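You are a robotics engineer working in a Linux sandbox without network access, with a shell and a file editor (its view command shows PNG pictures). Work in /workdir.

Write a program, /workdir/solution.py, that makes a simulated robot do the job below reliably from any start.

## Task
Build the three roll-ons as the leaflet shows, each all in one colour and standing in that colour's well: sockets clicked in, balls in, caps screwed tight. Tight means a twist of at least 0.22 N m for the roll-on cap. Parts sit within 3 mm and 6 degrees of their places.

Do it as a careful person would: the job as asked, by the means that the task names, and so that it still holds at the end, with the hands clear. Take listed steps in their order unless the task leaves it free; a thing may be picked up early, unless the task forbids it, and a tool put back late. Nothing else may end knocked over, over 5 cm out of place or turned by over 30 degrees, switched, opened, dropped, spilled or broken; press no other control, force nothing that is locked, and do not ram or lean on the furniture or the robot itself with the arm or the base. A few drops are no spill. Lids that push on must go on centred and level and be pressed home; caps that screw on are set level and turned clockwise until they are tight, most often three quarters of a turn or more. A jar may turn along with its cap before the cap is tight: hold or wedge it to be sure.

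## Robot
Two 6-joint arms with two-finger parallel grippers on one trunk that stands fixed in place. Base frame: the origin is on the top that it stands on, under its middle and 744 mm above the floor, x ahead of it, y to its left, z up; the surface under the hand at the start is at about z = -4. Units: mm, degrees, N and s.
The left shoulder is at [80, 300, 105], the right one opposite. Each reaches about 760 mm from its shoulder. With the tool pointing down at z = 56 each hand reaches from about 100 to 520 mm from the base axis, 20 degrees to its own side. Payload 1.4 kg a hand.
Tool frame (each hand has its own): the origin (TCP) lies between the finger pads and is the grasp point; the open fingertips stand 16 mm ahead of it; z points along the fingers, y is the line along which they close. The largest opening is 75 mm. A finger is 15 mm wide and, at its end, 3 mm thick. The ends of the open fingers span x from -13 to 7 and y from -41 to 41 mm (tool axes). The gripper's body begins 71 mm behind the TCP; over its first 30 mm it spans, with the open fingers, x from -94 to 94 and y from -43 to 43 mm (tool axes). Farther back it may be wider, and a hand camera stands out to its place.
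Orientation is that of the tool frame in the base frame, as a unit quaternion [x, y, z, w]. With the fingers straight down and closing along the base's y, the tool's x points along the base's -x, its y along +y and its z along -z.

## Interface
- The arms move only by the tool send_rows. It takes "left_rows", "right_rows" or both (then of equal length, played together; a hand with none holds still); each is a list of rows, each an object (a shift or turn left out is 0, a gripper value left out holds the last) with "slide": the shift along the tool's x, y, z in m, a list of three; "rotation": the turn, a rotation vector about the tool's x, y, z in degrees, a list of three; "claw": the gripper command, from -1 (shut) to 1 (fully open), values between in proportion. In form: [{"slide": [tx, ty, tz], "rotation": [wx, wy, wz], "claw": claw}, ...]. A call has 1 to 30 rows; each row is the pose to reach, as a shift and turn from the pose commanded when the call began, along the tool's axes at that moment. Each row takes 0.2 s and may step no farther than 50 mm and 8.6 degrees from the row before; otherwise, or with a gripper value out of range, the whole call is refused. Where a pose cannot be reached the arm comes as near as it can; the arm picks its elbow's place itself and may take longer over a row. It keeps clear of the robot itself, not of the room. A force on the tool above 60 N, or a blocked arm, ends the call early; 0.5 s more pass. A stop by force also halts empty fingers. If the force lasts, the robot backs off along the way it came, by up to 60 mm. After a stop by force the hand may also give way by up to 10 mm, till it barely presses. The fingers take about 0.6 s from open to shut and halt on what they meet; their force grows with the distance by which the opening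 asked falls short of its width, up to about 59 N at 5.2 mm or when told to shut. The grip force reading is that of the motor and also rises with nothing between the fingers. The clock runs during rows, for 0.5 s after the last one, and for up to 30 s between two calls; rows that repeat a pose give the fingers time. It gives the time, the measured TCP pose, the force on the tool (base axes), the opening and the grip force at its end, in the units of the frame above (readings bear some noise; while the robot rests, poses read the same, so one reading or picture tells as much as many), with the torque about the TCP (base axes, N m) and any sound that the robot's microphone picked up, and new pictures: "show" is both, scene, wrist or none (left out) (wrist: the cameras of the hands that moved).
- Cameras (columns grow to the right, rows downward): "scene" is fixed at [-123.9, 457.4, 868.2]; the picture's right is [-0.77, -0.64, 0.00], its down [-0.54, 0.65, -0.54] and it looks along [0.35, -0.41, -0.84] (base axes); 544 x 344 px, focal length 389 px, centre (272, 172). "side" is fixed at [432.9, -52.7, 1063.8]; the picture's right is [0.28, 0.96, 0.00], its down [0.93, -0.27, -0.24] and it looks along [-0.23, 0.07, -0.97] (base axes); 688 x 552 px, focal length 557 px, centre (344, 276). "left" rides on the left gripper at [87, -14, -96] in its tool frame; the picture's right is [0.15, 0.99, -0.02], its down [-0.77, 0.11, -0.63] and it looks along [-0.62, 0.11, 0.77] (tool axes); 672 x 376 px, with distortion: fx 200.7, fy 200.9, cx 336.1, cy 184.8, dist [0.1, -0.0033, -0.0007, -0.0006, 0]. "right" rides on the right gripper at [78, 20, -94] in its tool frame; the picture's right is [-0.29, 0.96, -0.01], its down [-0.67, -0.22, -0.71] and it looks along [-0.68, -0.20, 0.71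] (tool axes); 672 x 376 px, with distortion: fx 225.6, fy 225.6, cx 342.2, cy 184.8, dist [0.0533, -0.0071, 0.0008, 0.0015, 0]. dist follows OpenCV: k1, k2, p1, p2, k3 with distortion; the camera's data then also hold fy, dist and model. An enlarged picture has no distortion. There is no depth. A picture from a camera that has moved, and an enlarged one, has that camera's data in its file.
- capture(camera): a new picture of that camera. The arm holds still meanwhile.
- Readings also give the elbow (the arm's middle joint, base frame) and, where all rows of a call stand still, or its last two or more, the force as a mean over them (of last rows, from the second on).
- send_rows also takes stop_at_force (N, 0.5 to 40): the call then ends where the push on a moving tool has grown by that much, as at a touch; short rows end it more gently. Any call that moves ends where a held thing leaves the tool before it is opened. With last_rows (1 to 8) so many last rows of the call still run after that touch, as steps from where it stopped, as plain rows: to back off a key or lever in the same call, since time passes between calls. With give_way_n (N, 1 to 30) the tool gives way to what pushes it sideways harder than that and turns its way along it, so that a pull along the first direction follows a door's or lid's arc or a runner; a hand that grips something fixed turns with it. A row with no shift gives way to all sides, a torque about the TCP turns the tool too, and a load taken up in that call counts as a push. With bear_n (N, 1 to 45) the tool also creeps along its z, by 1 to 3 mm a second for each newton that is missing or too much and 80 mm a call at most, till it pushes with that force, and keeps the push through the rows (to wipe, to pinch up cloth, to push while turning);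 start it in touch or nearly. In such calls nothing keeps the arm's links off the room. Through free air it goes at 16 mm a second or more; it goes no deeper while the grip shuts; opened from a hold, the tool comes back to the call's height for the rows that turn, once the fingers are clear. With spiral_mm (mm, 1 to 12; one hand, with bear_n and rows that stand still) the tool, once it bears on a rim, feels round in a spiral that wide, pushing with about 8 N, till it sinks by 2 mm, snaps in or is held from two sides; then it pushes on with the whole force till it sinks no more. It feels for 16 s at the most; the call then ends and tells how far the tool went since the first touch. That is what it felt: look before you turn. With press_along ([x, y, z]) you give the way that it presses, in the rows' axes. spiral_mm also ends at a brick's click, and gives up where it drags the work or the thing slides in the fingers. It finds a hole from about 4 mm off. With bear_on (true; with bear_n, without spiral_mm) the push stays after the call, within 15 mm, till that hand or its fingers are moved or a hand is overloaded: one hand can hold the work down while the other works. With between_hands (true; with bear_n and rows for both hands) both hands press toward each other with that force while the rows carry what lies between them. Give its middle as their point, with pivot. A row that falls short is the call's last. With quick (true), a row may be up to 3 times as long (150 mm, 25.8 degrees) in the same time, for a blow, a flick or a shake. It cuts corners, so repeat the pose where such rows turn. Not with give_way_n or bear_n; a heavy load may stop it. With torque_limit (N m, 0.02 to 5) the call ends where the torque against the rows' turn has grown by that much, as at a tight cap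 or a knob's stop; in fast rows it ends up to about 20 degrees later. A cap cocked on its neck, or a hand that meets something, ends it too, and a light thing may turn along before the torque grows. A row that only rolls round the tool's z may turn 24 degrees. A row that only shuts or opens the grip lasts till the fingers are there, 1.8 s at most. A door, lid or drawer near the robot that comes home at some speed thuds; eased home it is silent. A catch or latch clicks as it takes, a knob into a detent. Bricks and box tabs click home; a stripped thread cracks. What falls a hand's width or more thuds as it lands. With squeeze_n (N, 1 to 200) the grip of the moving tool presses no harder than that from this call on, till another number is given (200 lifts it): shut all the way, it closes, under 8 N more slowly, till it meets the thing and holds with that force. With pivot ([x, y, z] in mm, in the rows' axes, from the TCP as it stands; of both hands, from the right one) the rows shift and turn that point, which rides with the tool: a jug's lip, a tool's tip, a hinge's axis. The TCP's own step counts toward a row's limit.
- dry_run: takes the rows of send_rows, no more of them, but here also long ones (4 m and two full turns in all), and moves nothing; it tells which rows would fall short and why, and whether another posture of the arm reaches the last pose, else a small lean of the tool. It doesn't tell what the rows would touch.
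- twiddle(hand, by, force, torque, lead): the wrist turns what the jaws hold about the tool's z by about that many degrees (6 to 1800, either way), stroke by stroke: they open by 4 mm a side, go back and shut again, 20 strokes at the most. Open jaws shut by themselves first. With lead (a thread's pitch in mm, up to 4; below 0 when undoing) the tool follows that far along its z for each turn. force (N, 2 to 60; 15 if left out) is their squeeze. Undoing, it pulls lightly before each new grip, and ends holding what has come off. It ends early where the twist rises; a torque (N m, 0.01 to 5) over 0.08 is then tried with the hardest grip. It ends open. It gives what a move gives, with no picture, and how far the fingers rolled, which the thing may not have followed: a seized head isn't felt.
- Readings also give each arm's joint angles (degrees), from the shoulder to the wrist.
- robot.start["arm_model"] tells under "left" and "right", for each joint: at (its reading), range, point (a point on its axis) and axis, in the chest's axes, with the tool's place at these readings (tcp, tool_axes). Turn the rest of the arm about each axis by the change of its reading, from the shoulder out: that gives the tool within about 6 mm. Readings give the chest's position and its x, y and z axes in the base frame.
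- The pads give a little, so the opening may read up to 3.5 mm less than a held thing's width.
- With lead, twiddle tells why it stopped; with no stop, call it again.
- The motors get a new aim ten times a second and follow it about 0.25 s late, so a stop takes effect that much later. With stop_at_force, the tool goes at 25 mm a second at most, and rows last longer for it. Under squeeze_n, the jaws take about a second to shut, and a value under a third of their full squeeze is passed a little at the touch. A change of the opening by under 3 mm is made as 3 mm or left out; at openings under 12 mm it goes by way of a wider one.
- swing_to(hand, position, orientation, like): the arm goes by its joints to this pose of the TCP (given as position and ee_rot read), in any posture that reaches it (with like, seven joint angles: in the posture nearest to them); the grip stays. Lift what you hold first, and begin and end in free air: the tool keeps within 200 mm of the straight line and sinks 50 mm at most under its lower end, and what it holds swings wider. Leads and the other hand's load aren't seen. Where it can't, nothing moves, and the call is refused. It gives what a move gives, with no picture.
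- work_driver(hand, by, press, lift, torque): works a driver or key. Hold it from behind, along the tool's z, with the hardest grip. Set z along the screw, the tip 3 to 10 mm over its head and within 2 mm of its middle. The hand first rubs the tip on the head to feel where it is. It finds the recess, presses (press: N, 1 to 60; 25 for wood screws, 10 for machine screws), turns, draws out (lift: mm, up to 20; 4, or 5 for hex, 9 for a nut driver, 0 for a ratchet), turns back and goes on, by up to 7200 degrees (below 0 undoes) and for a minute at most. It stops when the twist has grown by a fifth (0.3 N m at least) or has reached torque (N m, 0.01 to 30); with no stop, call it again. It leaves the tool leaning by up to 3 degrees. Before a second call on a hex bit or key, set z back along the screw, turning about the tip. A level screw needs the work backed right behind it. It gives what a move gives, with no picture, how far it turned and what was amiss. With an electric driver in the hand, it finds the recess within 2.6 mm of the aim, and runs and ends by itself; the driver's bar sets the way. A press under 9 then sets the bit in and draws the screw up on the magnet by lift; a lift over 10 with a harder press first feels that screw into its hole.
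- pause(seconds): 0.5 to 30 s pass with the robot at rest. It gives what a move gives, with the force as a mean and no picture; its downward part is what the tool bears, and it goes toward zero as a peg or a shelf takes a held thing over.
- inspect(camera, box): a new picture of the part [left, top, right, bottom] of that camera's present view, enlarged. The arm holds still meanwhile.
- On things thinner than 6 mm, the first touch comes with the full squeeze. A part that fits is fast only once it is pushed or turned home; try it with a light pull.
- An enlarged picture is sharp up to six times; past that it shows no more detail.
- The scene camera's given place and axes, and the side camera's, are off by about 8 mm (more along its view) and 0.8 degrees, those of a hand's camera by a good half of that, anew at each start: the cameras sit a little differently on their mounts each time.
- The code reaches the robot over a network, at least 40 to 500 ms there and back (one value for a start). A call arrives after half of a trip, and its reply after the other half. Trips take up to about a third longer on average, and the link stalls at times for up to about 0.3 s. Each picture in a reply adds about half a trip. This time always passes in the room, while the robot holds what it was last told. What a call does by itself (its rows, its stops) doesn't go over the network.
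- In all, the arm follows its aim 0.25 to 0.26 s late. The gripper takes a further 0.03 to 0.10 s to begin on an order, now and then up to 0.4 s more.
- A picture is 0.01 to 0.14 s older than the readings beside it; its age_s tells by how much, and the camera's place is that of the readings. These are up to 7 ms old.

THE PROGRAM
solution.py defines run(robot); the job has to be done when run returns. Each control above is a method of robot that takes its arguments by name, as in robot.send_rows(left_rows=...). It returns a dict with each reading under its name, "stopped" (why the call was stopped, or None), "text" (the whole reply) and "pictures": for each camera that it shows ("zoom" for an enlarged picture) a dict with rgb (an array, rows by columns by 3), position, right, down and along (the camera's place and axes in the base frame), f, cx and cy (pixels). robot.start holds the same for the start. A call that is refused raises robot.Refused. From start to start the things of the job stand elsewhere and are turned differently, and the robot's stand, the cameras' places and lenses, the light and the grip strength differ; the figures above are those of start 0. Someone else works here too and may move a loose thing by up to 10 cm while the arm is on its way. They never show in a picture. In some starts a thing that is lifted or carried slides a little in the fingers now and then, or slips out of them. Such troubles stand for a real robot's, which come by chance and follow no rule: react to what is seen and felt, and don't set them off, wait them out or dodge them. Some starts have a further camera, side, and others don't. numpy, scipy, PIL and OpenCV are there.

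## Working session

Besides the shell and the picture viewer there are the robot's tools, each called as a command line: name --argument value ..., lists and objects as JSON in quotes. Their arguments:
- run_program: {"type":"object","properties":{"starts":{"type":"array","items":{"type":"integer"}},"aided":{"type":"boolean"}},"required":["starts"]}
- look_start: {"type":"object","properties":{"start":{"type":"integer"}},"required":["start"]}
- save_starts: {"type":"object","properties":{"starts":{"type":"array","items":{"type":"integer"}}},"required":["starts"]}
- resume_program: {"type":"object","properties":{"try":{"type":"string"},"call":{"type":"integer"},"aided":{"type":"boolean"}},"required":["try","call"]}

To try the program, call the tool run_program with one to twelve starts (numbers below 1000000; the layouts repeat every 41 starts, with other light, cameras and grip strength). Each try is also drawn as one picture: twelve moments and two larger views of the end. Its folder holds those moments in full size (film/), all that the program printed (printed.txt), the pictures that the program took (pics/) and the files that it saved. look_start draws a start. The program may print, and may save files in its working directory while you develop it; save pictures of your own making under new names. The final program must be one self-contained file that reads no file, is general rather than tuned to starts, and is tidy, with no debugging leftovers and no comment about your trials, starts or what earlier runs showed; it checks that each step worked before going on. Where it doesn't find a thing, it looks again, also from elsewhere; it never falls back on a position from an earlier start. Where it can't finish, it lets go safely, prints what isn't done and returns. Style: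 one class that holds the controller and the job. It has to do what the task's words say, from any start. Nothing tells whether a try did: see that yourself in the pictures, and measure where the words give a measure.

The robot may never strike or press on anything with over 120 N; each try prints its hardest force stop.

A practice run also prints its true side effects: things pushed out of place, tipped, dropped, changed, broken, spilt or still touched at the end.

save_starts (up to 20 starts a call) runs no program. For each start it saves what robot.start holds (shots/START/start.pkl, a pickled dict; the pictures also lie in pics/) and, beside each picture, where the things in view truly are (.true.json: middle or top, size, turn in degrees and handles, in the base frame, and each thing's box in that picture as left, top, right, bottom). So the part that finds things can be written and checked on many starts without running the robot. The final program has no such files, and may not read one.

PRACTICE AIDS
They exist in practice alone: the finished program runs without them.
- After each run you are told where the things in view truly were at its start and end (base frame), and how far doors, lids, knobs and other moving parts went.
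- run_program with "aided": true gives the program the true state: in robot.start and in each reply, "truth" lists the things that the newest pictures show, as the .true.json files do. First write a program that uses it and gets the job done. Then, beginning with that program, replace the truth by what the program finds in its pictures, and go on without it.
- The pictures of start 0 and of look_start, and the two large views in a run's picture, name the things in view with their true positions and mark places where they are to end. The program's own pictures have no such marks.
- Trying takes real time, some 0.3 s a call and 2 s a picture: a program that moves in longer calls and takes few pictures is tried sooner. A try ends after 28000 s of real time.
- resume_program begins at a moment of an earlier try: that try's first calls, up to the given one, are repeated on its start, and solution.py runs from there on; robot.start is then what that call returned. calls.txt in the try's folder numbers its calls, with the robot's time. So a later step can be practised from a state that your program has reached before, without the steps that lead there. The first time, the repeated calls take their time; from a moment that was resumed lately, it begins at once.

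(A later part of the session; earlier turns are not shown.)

```bash
cd /workdir && ls && wc -l src/* && cat mk.sh && cat src/a_head.py src/b_arm.py
```

```text
__pycache__
ba0.py
ba1.py
common.py
core.py
devcore.py
e1.py
e2.py
e3.py
e4.py
exp_base.py
kin.py
km0.py
mk.sh
pics
rp.py
runs
sh.py
shots
solution.py
src
start0
t0.py
t1.py
t2.py
t3.py
t4.py
tmp
vis0.py
viz.py
  160 src/a_head.py
  378 src/b_arm.py
  409 src/c_see.py
  239 src/d_job.py
   64 src/dev.py
    3 src/e_run.py
   22 src/m1.py
    3 src/m2.py
   31 src/m3.py
   27 src/m4.py
   26 src/m5.py
 1362 total
#!/bin/bash
# mk.sh [main.py [run_start tag]]
cd /workdir/src; cat a_head.py b_arm.py c_see.py d_job.py e_run.py > ../core.py
if [ -n "$1" ]; then cat ../core.py dev.py $1 > ../solution.py; else cp ../core.py ../solution.py; fi
cat ../core.py dev.py > ../devcore.py
cd ..
if [ -n "$2" ]; then python3 - $2 $3 <<'P'
import sys,base64,zlib
from viz import *
sn=[s for s in getlog(sys.argv[1])[0] if s['k']=='mark' and sys.argv[2] in(s['tag'],str(s['n']))][-1]
open('solution.py','a').write('\nSTATE=%r\nN0=%d\n'%(base64.b64encode(zlib.compress(sn['state'])),sn['n']));print('resume at call',sn['n'])
P
fi
python3 -m py_compile solution.py
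"""Builds three roll-ons in the leaflet's order: bottles, sockets, balls, caps.

The hand cameras match the parts' outlines to their known shapes. One Kalman filter holds the
parts' places, their common size and each arm's error, so every picture also calibrates the arm.
The arms are driven joint by joint, with offsets for friction and for the force that is wanted.
Lengths are in mm, angles in radians, forces in N and torques in N m.
"""
from types import SimpleNamespace as Record

import cv2
import numpy as np
from numpy.linalg import inv, norm
from scipy.spatial.transform import Rotation

DEG = np.pi / 180
UP = np.array([0.0, 0.0, 1.0])
JOINTS = [0, 1, 3, 4, 5, 6]
STIFFNESS = np.array([80.0, 80.0, 80.0, 10.0, 10.0, 10.0])
DRAG = np.array([0.25, 0.7, 0.6, 0.5, 0.35, 0.45]) * DEG
COLOURS = ("pink", "green", "blue")
TRAY_FLOOR = 4.3

# Half sections at size 1: radius, height, and whether the face up to the next corner is coloured.
SHAPES = {
    "well": np.array([(39, 27.2, 0), (33.8, 27.2, 1), (33.8, 29, 1), (25.3, 29, 1), (23.85, 27.5, 1),
                      (23.85, 8.4, 0), (0, 8.4, 0)]),
    "bottle": np.array([(0, 0, 1), (22.6, 0, 1), (23.2, 0.5, 1), (23.5, 26, 0), (23.5, 49.5, 1),
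                        (23.25, 52.8, 1), (20.8, 56.9, 1), (20.7, 69, 1), (20.4, 69.4, 1),
                        (0, 69.4, 1)]),
    "socket": np.array([(11.9, 0, 1), (16.2, 0, 1), (16.85, 0.65, 1), (16.85, 8.2, 1),
                        (20.35, 8.2, 1), (20.55, 24.8, 1), (20.1, 25.3, 1), (17.6, 25.3, 1),
                        (17.6, 17.5, 1), (11.9, 11, 1), (11.9, 0, 1), (12, 0, 1)]),
    "ball": np.array([(17 * np.sin(a), 17 - 17 * np.cos(a), 1) for a in np.linspace(0, np.pi, 17)]),
    "cap": np.array([(0, 0, 1), (24.9, 0, 1), (24.8, 31.8, 1), (23.8, 32.4, 1), (23.65, 38.7, 1),
                     (19.5, 44.4, 1), (11, 47.5, 1), (0, 48, 1)]),
}
RADIUS = {kind: shape[shape[:, 2] > 0, 0].max() for kind, shape in SHAPES.items()}
HEIGHT = {kind: shape[:, 1].max() for kind, shape in SHAPES.items()}

# For each part: what takes it, the height of its foot there when home and when it is just clear,
# the height at which it is gripped, how far ahead of the TCP that is, and the squeeze.
FITS = {
    "bottle": Record(on="well", seat=8.8, mouth=29.0, grip=43.0, ahead=4.0, squeeze=30),
    "socket": Record(on="bottle", seat=61.3, mouth=69.4, grip=19.0, ahead=9.0, squeeze=45),
    "ball": Record(on="socket", seat=5.0, mouth=25.0, grip=17.0, ahead=10.0, squeeze=20),
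    "cap": Record(on="bottle", seat=56.0, mouth=87.0, grip=29.0, ahead=4.0, squeeze=30),
}


def unit(v):
    return v / np.maximum(norm(v, axis=-1, keepdims=True), 1e-12)


def turn(vector):
    return cv2.Rodrigues(np.array(vector, float))[0]


def turn_vector(matrix):
    return Rotation.from_matrix(matrix).as_rotvec()


def turn_between(a, b):
    """The smallest turn that takes the unit vector a to b."""
    axis = np.cross(a, b)
    return turn(unit(axis) * np.arctan2(norm(axis), a @ b))


def pose(rotation=np.eye(3), place=(0, 0, 0)):
    out = np.eye(4)
    out[:3, :3], out[:3, 3] = rotation, place
    return out


def raised(frame, height):
    return pose(place=UP * height) @ frame


def carry(frame, points):
    return np.asarray(points) @ frame[:3, :3].T + frame[:3, 3]


def screws(axes, points):
    """Columns of (shift at the origin, turn) for unit turns about the given lines."""
    return np.vstack([np.cross(points, axes).T, axes.T])


def misses(sights, planes):
    """The angles by which lines of sight miss planes, and their change with the lines' ends."""
    far = norm(sights, axis=1, keepdims=True)
    angles = (sights * planes).sum(1, keepdims=True) / far
    return angles[:, 0], (planes - angles * sights / far) / far


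def revolve(section, angles):
    radius, height = np.transpose(section)
    return np.c_[radius * np.cos(angles), radius * np.sin(angles), height + 0 * angles]


def outline(shape, eye, step):
    """Points, tangents and outward directions where a shape's colour ends, seen from eye."""
    edges = np.diff(shape[:, :2], axis=0)
    along = unit(edges)
    normal = np.c_[along[:, 1], -along[:, 0]]
    off, bearing = max(np.hypot(eye[0], eye[1]), 1e-6), np.arctan2(eye[1], eye[0])
    found = []
    for j, (radius, height, coloured) in enumerate(shape[:-1]):
        count = int(round(norm(edges[j]) / step))
        if coloured and count and normal[j, 0] > 1e-3:
            limb = (radius - normal[j, 1] * (eye[2] - height) / normal[j, 0]) / off
            if abs(limb) < 1:
                section = shape[j, :2] + np.outer((np.arange(count) + 0.5) / count, edges[j])
                for side in (-1, 1):
                    angles = np.full(count, bearing + side * np.arccos(limb))
                    found.append([revolve(v, angles) for v in (section, along[j], normal[j])])
        if j == 0:
            continue
        angles = np.arange(0, 2 * np.pi, step / radius)
        before, after = (n[0] * (off * np.cos(angles - bearing) - radius) + n[1] * (eye[2] - height)
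                         > 0 for n in normal[j - 1:j + 1])
        if coloured != shape[j - 1, 2]:
            angles, outward = angles[before & after], -along[j - 1] if coloured else along[j]
        elif coloured and along[j - 1] @ normal[j] > 0:
            angles, outward = angles[before != after], normal[j - 1] + normal[j]
        else:
            continue
        found.append([revolve(shape[j, :2], angles), revolve((1, 0), angles + np.pi / 2),
                      revolve(outward, angles)])
    return [np.vstack(column) for column in zip(*found)]


def first_hit(shape, eye, rays):
    """For each ray, the distance to a shape and whether the face that it meets is coloured."""
    (r0, z0, coloured), (r1, z1, _) = shape[:-1].T[:, :, None], shape[1:].T[:, :, None]
    z1 = np.where(z1 == z0, z0 + 0.02, z1)
    slope = (r1 - r0) / (z1 - z0)
    radius = r0 + slope * (eye[2] - z0)
    a = (rays[:, :2] ** 2).sum(1) - (slope * rays[:, 2]) ** 2
    b = rays[:, :2] @ eye[:2] - radius * slope * rays[:, 2]
    with np.errstate(all="ignore"):
        root = np.sqrt(b * b - a * (eye[:2] @ eye[:2] - radius ** 2))
        far = np.array([-b - root, -b + root]) / a
        height = eye[2] + far * rays[:, 2]
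        far = np.where((far > 0) & ((height - z0) * (height - z1) <= 0), far, np.inf).min(0)
    return far.min(0), coloured[far.argmin(0), 0] > 0


def hand_blocks(opening):
    """The fingers and the gripper's body as blocks of eight corners in the tool frame."""
    levels = [(16, -6, 5, 3), (0, -19, 7, 8), (-20, -38, 8, 15), (-44, -68, 9, 25),
              (-55, -94, 10, 27), (-71, -94, 10, 27)]
    blocks = []
    for side in (-1, 1):
        rings = [[(x, side * (opening / 2 + y), z) for x in (back, front) for y in (0, thick)]
                 for z, back, front, thick in levels]
        blocks += [a + b for a, b in zip(rings, rings[1:])]
    for xs, half, zs in (((-94, 10), 46, (-62, -100)), ((-78, -12), 33, (-100, -170))):
        blocks.append([(x, y, z) for z in zs for x in xs for y in (-half, half)])
    return np.array(blocks, float)


class RollOnJob:
    """Controller and job. A step that goes wrong raises RuntimeError and is tried again."""

    def __init__(self, robot):
        self.robot = robot
        self.state, self.cover = np.zeros(0), np.zeros((0, 0))
        self.size_at = self.unknowns([0.07], [0.94])[0]
        self.table_at = self.unknowns([6.0], [-4.0])[0]
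        self.arms = [self.make_arm(name) for name in ("left", "right")]
        self.parts = [self.make_part(kind, "white" if kind == "ball" else colour)
                      for kind in SHAPES for colour in COLOURS]
        self.heard = ""
        self.read(robot.start)
        for arm in self.arms:
            arm.aim = self.forward(arm, arm.q)[0]
            arm.view = self.make_view(robot.start["pictures"][arm.name])
            arm.mount = inv(arm.aim) @ arm.view.pose
            tool, moves = self.frame(arm)
            rows = moves[:3] + np.cross(moves[3:].T, tool[:3, 3]).T
            self.state, self.cover = self.weigh(self.state, rows / 5, np.zeros(3))

    # ---- What is known about the arms and the parts ----

    def unknowns(self, spreads, values=0.0):
        """Adds unknowns to the filter and returns their indices."""
        count, new = len(self.state), len(spreads)
        self.state = np.r_[self.state, np.zeros(new) + values]
        self.cover = np.diag(np.r_[np.diag(self.cover), np.square(spreads)])
        return count + np.arange(new)

    def forget(self, at, spreads, values=0.0):
        self.state[at] = values
        self.cover[at, :] = self.cover[:, at] = 0
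        self.doubt(at, spreads)

    def doubt(self, at, spreads):
        self.cover[at, at] += np.square(spreads)

    def weigh(self, prior, rows, errors):
        """One step of the iterated filter, for errors and their rows in units of their noise."""
        weight = rows.T @ rows
        cover = np.linalg.solve(np.eye(len(prior)) + self.cover @ weight, self.cover)
        cover = (cover + cover.T) / 2
        return prior + cover @ (weight @ (self.state - prior) - rows.T @ errors), cover

    @property
    def size(self):
        return self.state[self.size_at]

    @property
    def table(self):
        return self.state[self.table_at]

    def make_arm(self, name):
        model, chest = self.robot.start["arm_model"][name], self.robot.start["chest position"]
        axes = Rotation.from_matrix(np.transpose(model["tool_axes"])).as_matrix()
        arm = Record(name=name, zero=np.array(model["at"])[JOINTS] * DEG,
                     limits=np.array(model["range"])[JOINTS].T * DEG,
                     points=np.array(model["point"])[JOINTS] + chest,
                     axes=unit(np.array(model["axis"])[JOINTS]),
                     tool=pose(axes, np.add(model["tcp"], chest)),
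                     bias=np.zeros(6), drag=DRAG.copy(), way=np.zeros(6), play=np.zeros(6))
        square = np.array([0, 20, 80, 80, 90, 0]) * DEG
        arm.tool, arm.axes, arm.points = self.forward(arm, square)
        arm.zero = square
        arm.side = np.sign(arm.points[0, 1])
        arm.speckles, arm.wall = [], np.array([0, arm.side, 0, np.inf])
        arm.base_at = self.unknowns([15, 15, 8, 0.8 * DEG, 0.8 * DEG, 0])
        # Each joint's error: constant, by weight, by angle and by the side of its play.
        arm.joints_at = self.unknowns(DEG * np.r_[0.6, 1, 1, 4, 3, 4, 0, 0.2, 0.3, 0.5, 0.5, 0.3,
                                                  [0.4] * 6, [0.12] * 6]).reshape(4, 6)
        arm.rest_at = self.unknowns([0] * 6)
        arm.mount_at = self.unknowns([4, 4, 7] + [0.5 * DEG] * 3)
        return arm

    def make_part(self, kind, colour):
        """A part is on nothing (not found), on "table", on an arm or on another part."""
        return Record(kind=kind, colour=colour, number=len(self.state), on=None, lie=np.eye(3),
                      seen=False, first_eye=None, at=self.unknowns([0] * 6))

    def part(self, kind, colour):
        return next(p for p in self.parts if p.kind == kind and p.colour == colour)

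    def held(self, arm):
        return next((p for p in self.parts if p.on is arm), None)

    def stack(self, part):
        """A part and all that sits on it."""
        return [part] + [q for p in self.parts if p.on is part for q in self.stack(p)]

    def shifted(self, frame, moves, at):
        """A frame moved by six of the unknowns, and how it moves with all of them."""
        out = frame @ pose(turn(self.state[at[3:]]), self.state[at[:3]])
        moves[:3, at[:3]] += frame[:3, :3]
        moves[:, at[3:]] += screws(frame[:3, :3].T, out[:3, 3])
        return out, moves

    def frame(self, thing, q=None):
        """The true pose of a tool or a part, and how it moves with the unknowns."""
        if thing not in self.arms:
            frame, moves = self.shifted(*self.seat(thing.kind, thing.on), thing.at)
            return frame @ pose(thing.lie), moves
        q = thing.q if q is None else q
        tool, axes, points = self.forward(thing, q)
        middles = np.array([points[0], (points[1] + points[2]) / 2, (points[2] + points[3]) / 2,
                            points[4], points[5], carry(tool, (-40, 0, -100))])
        weights = np.triu(np.tile([0, 14, 10, 4.5, 4, 7], (6, 1))) / 1000
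        levers = weights @ middles - weights.sum(1)[:, None] * points
        causes = np.array([np.ones(6), np.cross(levers, axes)[:, 2], q - thing.zero, thing.play])
        base, moves = self.shifted(pose(place=points[0]), np.zeros((6, len(self.state))),
                                   thing.base_at)
        base = base @ pose(place=-points[0])
        tool, axes, points = self.forward(thing, q + (causes * self.state[thing.joints_at]).sum(0))
        moves[:, thing.joints_at] = screws(axes @ base[:3, :3].T,
                                           carry(base, points))[:, None] * causes
        return self.shifted(base @ tool, moves, thing.rest_at)

    def seat(self, kind, on):
        """The pose from which a part's place counts, and how it moves with the unknowns."""
        if on in self.arms:
            return self.frame(on)
        if on == "table":
            moves = np.zeros((6, len(self.state)))
            moves[2, self.table_at] = 1
            return pose(place=UP * self.table), moves
        frame, moves = self.frame(on)
        moves[:3, self.size_at] += frame[:3, 2] * FITS[kind].seat
        return frame @ pose(place=UP * FITS[kind].seat * self.size), moves

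    def camera(self, arm, q=None):
        tool, moves = self.frame(arm, q)
        return self.shifted(tool @ arm.mount, moves, arm.mount_at)

    def where(self, thing, q=None):
        return self.frame(thing, q)[0]

    def middle(self, part):
        return carry(self.where(part), UP * HEIGHT[part.kind] * self.size / 2)

    def put(self, part, on, frame, spreads, tilt):
        """Notes that a part is now on something else, at about the given pose."""
        if part.kind == "ball":
            centre = UP * RADIUS["ball"] * self.size
            frame, tilt = pose(place=carry(frame, centre) - centre), 0
        local = inv(self.seat(part.kind, on)[0]) @ frame
        part.on, part.lie = on, local[:3, :3]
        self.forget(part.at, np.r_[spreads, [tilt * DEG] * 3], np.r_[local[:3, 3], 0, 0, 0])

    # ---- Kinematics ----

    @staticmethod
    def forward(arm, q):
        """The tool's pose and the joints' axes and points, as the motors have them."""
        chain, axes, points = np.eye(4), [], []
        for axis, point, angle in zip(arm.axes, arm.points, q - arm.zero):
            axes.append(chain[:3, :3] @ axis)
            points.append(carry(chain, point))
            rotation = turn(axis * angle)
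            chain = chain @ pose(rotation, point - rotation @ point)
        return chain @ arm.tool, np.array(axes), np.array(points)

    @staticmethod
    def backward(arm, goal):
        """The joint angles for a pose as the motors have it, or None if it is too far."""
        wrist = np.r_[arm.points[5, :2], arm.points[4, 2]]
        motion = goal @ inv(arm.tool)
        x, y, z = carry(motion, wrist) - arm.points[0]
        swing = np.arctan2(y, x)
        rest = turn(-swing * UP) @ motion[:3, :3]
        pitch, roll = np.arctan2(rest[0, 2], rest[2, 2]), np.arctan2(rest[1, 0], rest[1, 1])
        base, shoulder, elbow, fourth, wrist = (p[2] + 1j * p[0] for p in (*arm.points[:4], wrist))
        span = base + z + 1j * np.hypot(x, y) - (wrist - fourth) * np.exp(1j * pitch) - shoulder
        upper, fore = elbow - shoulder, fourth - elbow
        bend = (abs(span) ** 2 - abs(upper) ** 2 - abs(fore) ** 2) / (2 * abs(upper * fore))
        if abs(bend) > 0.95:
            return None
        third = np.arccos(bend) - np.angle(fore / upper)
        second = np.angle(span / (upper + fore * np.exp(1j * third)))
        angles = [swing, second, third, pitch - second - third,
                  -np.arcsin(np.clip(rest[1, 2], -1, 1)), roll]
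        return arm.zero + np.sign(arm.axes.sum(1)) * angles

    def solve(self, arm, goal, margin=1.5 * DEG, rounds=3):
        """The joint readings at which the tool truly has a pose, or None."""
        aim = goal
        q = self.backward(arm, aim)
        for _ in range(rounds):
            if q is not None:
                aim = aim @ inv(self.where(arm, q)) @ goal
                q = self.backward(arm, aim)
        if q is None or self.leeway(arm, q) < margin:
            return None
        return q

    @staticmethod
    def leeway(arm, q):
        """How far the joints are from their ends and the wrist from its dead point."""
        return min((q - arm.limits[0]).min(), (arm.limits[1] - q).min(),
                   72 * DEG - abs(q[4] - 90 * DEG))

    @staticmethod
    def bearing(arm, point):
        return np.arctan2(point[1] - arm.points[0, 1], point[0] - arm.points[0, 0])

    def attitude(self, arm, point, lean, roll):
        """Fingers down, leant away from the arm's base, then turned about the vertical."""
        heading = turn(UP * (self.bearing(arm, point) + roll))
        return heading @ turn((0, -lean, 0)) @ np.diag([-1.0, 1.0, -1.0])

    def solve_near(self, arm, goal):
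        """Like solve, but the tool leans outward and draws in as far as the reach demands."""
        heading = turn(UP * self.bearing(arm, goal[:3, 3]))
        for step in range(60):
            lean = turn(-heading[:, 1] * min(step, 25) * 2 * DEG)
            place = goal[:3, 3] - heading[:, 0] * max(step - 10, 0) * 4
            q = self.solve(arm, pose(lean @ goal[:3, :3], place), rounds=2)
            if q is not None:
                return q
        raise RuntimeError("a pose is out of reach")

    # ---- Moving ----

    def read(self, reply):
        self.heard += reply["text"]
        for arm in self.arms:
            q = np.array(reply[arm.name + "_joint angles"])[JOINTS] * DEG
            tool, axes, points = self.forward(arm, q)
            rows = np.cross(axes, tool[:3, 3] - points).T
            arm.q = q + rows.T @ np.linalg.solve(rows @ rows.T + 200 ** 2 * np.eye(3),
                                                 reply[arm.name + "_position"] - tool[:3, 3])
            arm.opening = reply[arm.name + "_grip_width"]
            arm.force = np.array(reply[arm.name + "_ft_force"])
            arm.torque = np.array(reply[arm.name + "_torque"])

    def anchor(self, arm):
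        """Sets the commanded pose, from which all rows count, to where the tool is."""
        arm.aim_q = np.clip(arm.q, arm.limits[0] + DEG, arm.limits[1] - DEG)
        arm.aim = self.forward(arm, arm.aim_q)[0]
        try:
            self.read(self.robot.swing_to(
                hand=arm.name, position=arm.aim[:3, 3].tolist(),
                orientation=Rotation.from_matrix(arm.aim[:3, :3]).as_quat().tolist(),
                like=np.insert(arm.q / DEG, 2, 0).tolist()))
        except self.robot.Refused:
            pass

    def divide(self, arm, path, step, angle):
        """The joint path after its first entry, in pieces of at most step and angle."""
        tools, out = [self.forward(arm, q)[0] for q in path], []
        for a, b, here, there in zip(path, path[1:], tools, tools[1:]):
            motion = inv(here) @ there
            count = max(norm(motion[:3, 3]) / step, norm(turn_vector(motion[:3, :3])) / angle,
                        np.abs(b - a).max() / (1.3 * angle))
            out += list(np.linspace(a, b, int(count) + 2)[1:])
        return out

    def command(self, arm, aims, opening=None, **options):
        """Sends the motors through the given joint aims."""
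        aims = [np.clip(q, arm.limits[0] + 0.5 * DEG, arm.limits[1] - 0.5 * DEG) for q in aims]
        aims = self.divide(arm, [arm.aim_q] + aims, 42, 7.5 * DEG)
        grip = {} if opening is None else {"claw": float(np.clip(opening / 37.5 - 1, -1, 1))}
        for first in range(0, len(aims), 30):
            rows, origin = [], inv(arm.aim)
            for q in aims[first:first + 30]:
                motion = origin @ self.forward(arm, q)[0]
                rows.append({"slide": (motion[:3, 3] / 1000).tolist(),
                             "rotation": (turn_vector(motion[:3, :3]) / DEG).tolist(), **grip})
            reply = self.robot.send_rows(**{arm.name + "_rows": rows}, **options)
            self.read(reply)
            arm.aim_q, arm.aim = q, self.forward(arm, q)[0]
            if reply["stopped"] or "out of reach" in reply["text"]:
                self.anchor(arm)
                raise RuntimeError(reply["stopped"] or "the arm fell short")

    def follow(self, arm, path, step=32, free=True, extra=0.0):
        """Moves along a joint path, leading each joint by its friction, which free moves teach."""
        start = last = arm.q
        aims = []
        for q in self.divide(arm, [start] + list(path), step, 6 * DEG):
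            arm.way = np.clip(arm.way + (q - last) / (0.05 * DEG), -1, 1)
            aims.append(q + arm.bias + arm.way * arm.drag + extra)
            last = q
        self.command(arm, aims + aims[-1:])
        far = np.abs(last - start) > 2 * DEG
        arm.play = np.where(far, arm.way, np.clip(arm.play + (arm.q - start) / (0.2 * DEG), -1, 1))
        if free:
            short = np.clip(last - arm.q, -DEG, DEG)
            if far.any():
                arm.bias += 0.8 * short
                arm.drag += 0.1 * arm.way * short + 0.1 * (DRAG - arm.drag)
            else:
                arm.bias += 0.4 * short
                arm.drag += 0.4 * arm.way * short
            arm.bias = np.clip(arm.bias, -2.5 * DEG, 2.5 * DEG)
            arm.drag = np.clip(arm.drag, 0.3 * DRAG, 2.2 * DRAG)

    def line(self, arm, goal, piece=10):
        """The joint path that takes the tool straight to a pose."""
        here = self.where(arm)
        shift, swing = goal[:3, 3] - here[:3, 3], turn_vector(goal[:3, :3] @ here[:3, :3].T)
        return [self.solve_near(arm, pose(turn(swing * t) @ here[:3, :3], here[:3, 3] + shift * t))
                for t in np.linspace(0, 1, int(norm(shift) / piece) + 2)[1:]]

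    def settle(self, arm, goal, within, tries=5):
        """Corrects the tool's pose till it is near enough; says whether it is."""
        for left in range(tries, -1, -1):
            here = self.where(arm)
            off = norm((goal[:3, 3] - here[:3, 3]) * (1, 1, 0.5))
            if off < within and norm(turn_vector(goal[:3, :3] @ here[:3, :3].T)) < DEG:
                return True
            if left:
                self.follow(arm, self.line(arm, goal))
        return False

    def grip(self, arm, opening, **options):
        self.command(arm, [arm.aim_q] * 2, opening, **options)

    def relax(self, arm):
        """Lets the arm stop pushing on whatever it touches."""
        arm.way = np.zeros(6)
        self.command(arm, list(np.linspace(arm.aim_q, arm.q + arm.bias, 4)[1:]))

    def gap_to(self, plane, arm, q):
        """The room between a plane (normal and offset) and an arm's hand, wrist and elbow."""
        tool, (read, _, points) = self.where(arm, q), self.forward(arm, q)
        hand = carry(tool, self.hand_points(arm, 70)) @ plane[:3]
        joints = carry(tool @ inv(read), points[2:]) @ plane[:3] + 55
        return plane[3] - max(hand.max(), joints.max())

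    def shun_wall(self, arm, q):
        """The joint angles q, swung inward as far as the wall demands."""
        for _ in range(40):
            if self.gap_to(arm.wall, arm, q) > 20:
                break
            q = q - np.eye(6)[0] * arm.side * arm.axes[0, 2] * 2 * DEG
        return q

    def climb(self, arm, q, floor):
        """The joint path from q straight up till the hand and its load are above a height."""
        tool, body, path = self.where(arm, q), self.hand_points(arm, 75, self.held(arm)), [q]
        for height in range(12, 240, 12):
            if carry(self.where(arm, path[-1]), body)[:, 2].min() >= floor:
                break
            path.append(self.solve_near(arm, raised(tool, height)))
        return path[:-1:2] + path[-1:]

    def travel(self, arm, q, opening=None):
        """Goes up, across above all the parts, and down to the joint angles q."""
        tops = [self.middle(p)[2] + HEIGHT[p.kind] * self.size / 2
                for p in self.parts if p.on and p.on not in self.arms]
        floor = max(tops + [self.table + 78]) + 14
        body = self.hand_points(arm, 75, self.held(arm))
        for more in (0, 10, 20, 40):
            out, back = self.climb(arm, arm.q, floor + more), self.climb(arm, q, floor + more)
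            count = int(np.abs(back[-1] - out[-1]).max() / (7.5 * DEG)) + 2
            across = [self.shun_wall(arm, mid) for mid in np.linspace(out[-1], back[-1], count)[1:-1]]
            if all(carry(self.where(arm, mid), body)[:, 2].min() > floor - 4 for mid in across):
                break
        if opening is not None and abs(opening - arm.opening) > 3:
            if len(out) > 1:
                self.follow(arm, out[1:])
            out = []
            self.grip(arm, opening)
        self.follow(arm, out[1:] + across + back[::-1])

    def park(self, arm):
        """Draws an arm back and turns it away from the holder."""
        wells = [self.middle(p) for p in self.parts if p.kind == "well" and p.on]
        away = max([arm.side * self.bearing(arm, well) + 45 * DEG for well in wells] + [0])
        q = self.lookout(arm, arm.side * away, 160)
        if np.abs(q - arm.q).max() > 8 * DEG:
            self.travel(arm, q)

    def lookout(self, arm, bearing, distance, lean=0.0, roll=0.0, height=155):
        place = np.r_[arm.points[0, :2], self.table] + turn(UP * bearing) @ (distance, 0, height)
        goal = pose(self.attitude(arm, place, lean, roll), place)
        return self.shun_wall(arm, self.solve_near(arm, goal))
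```

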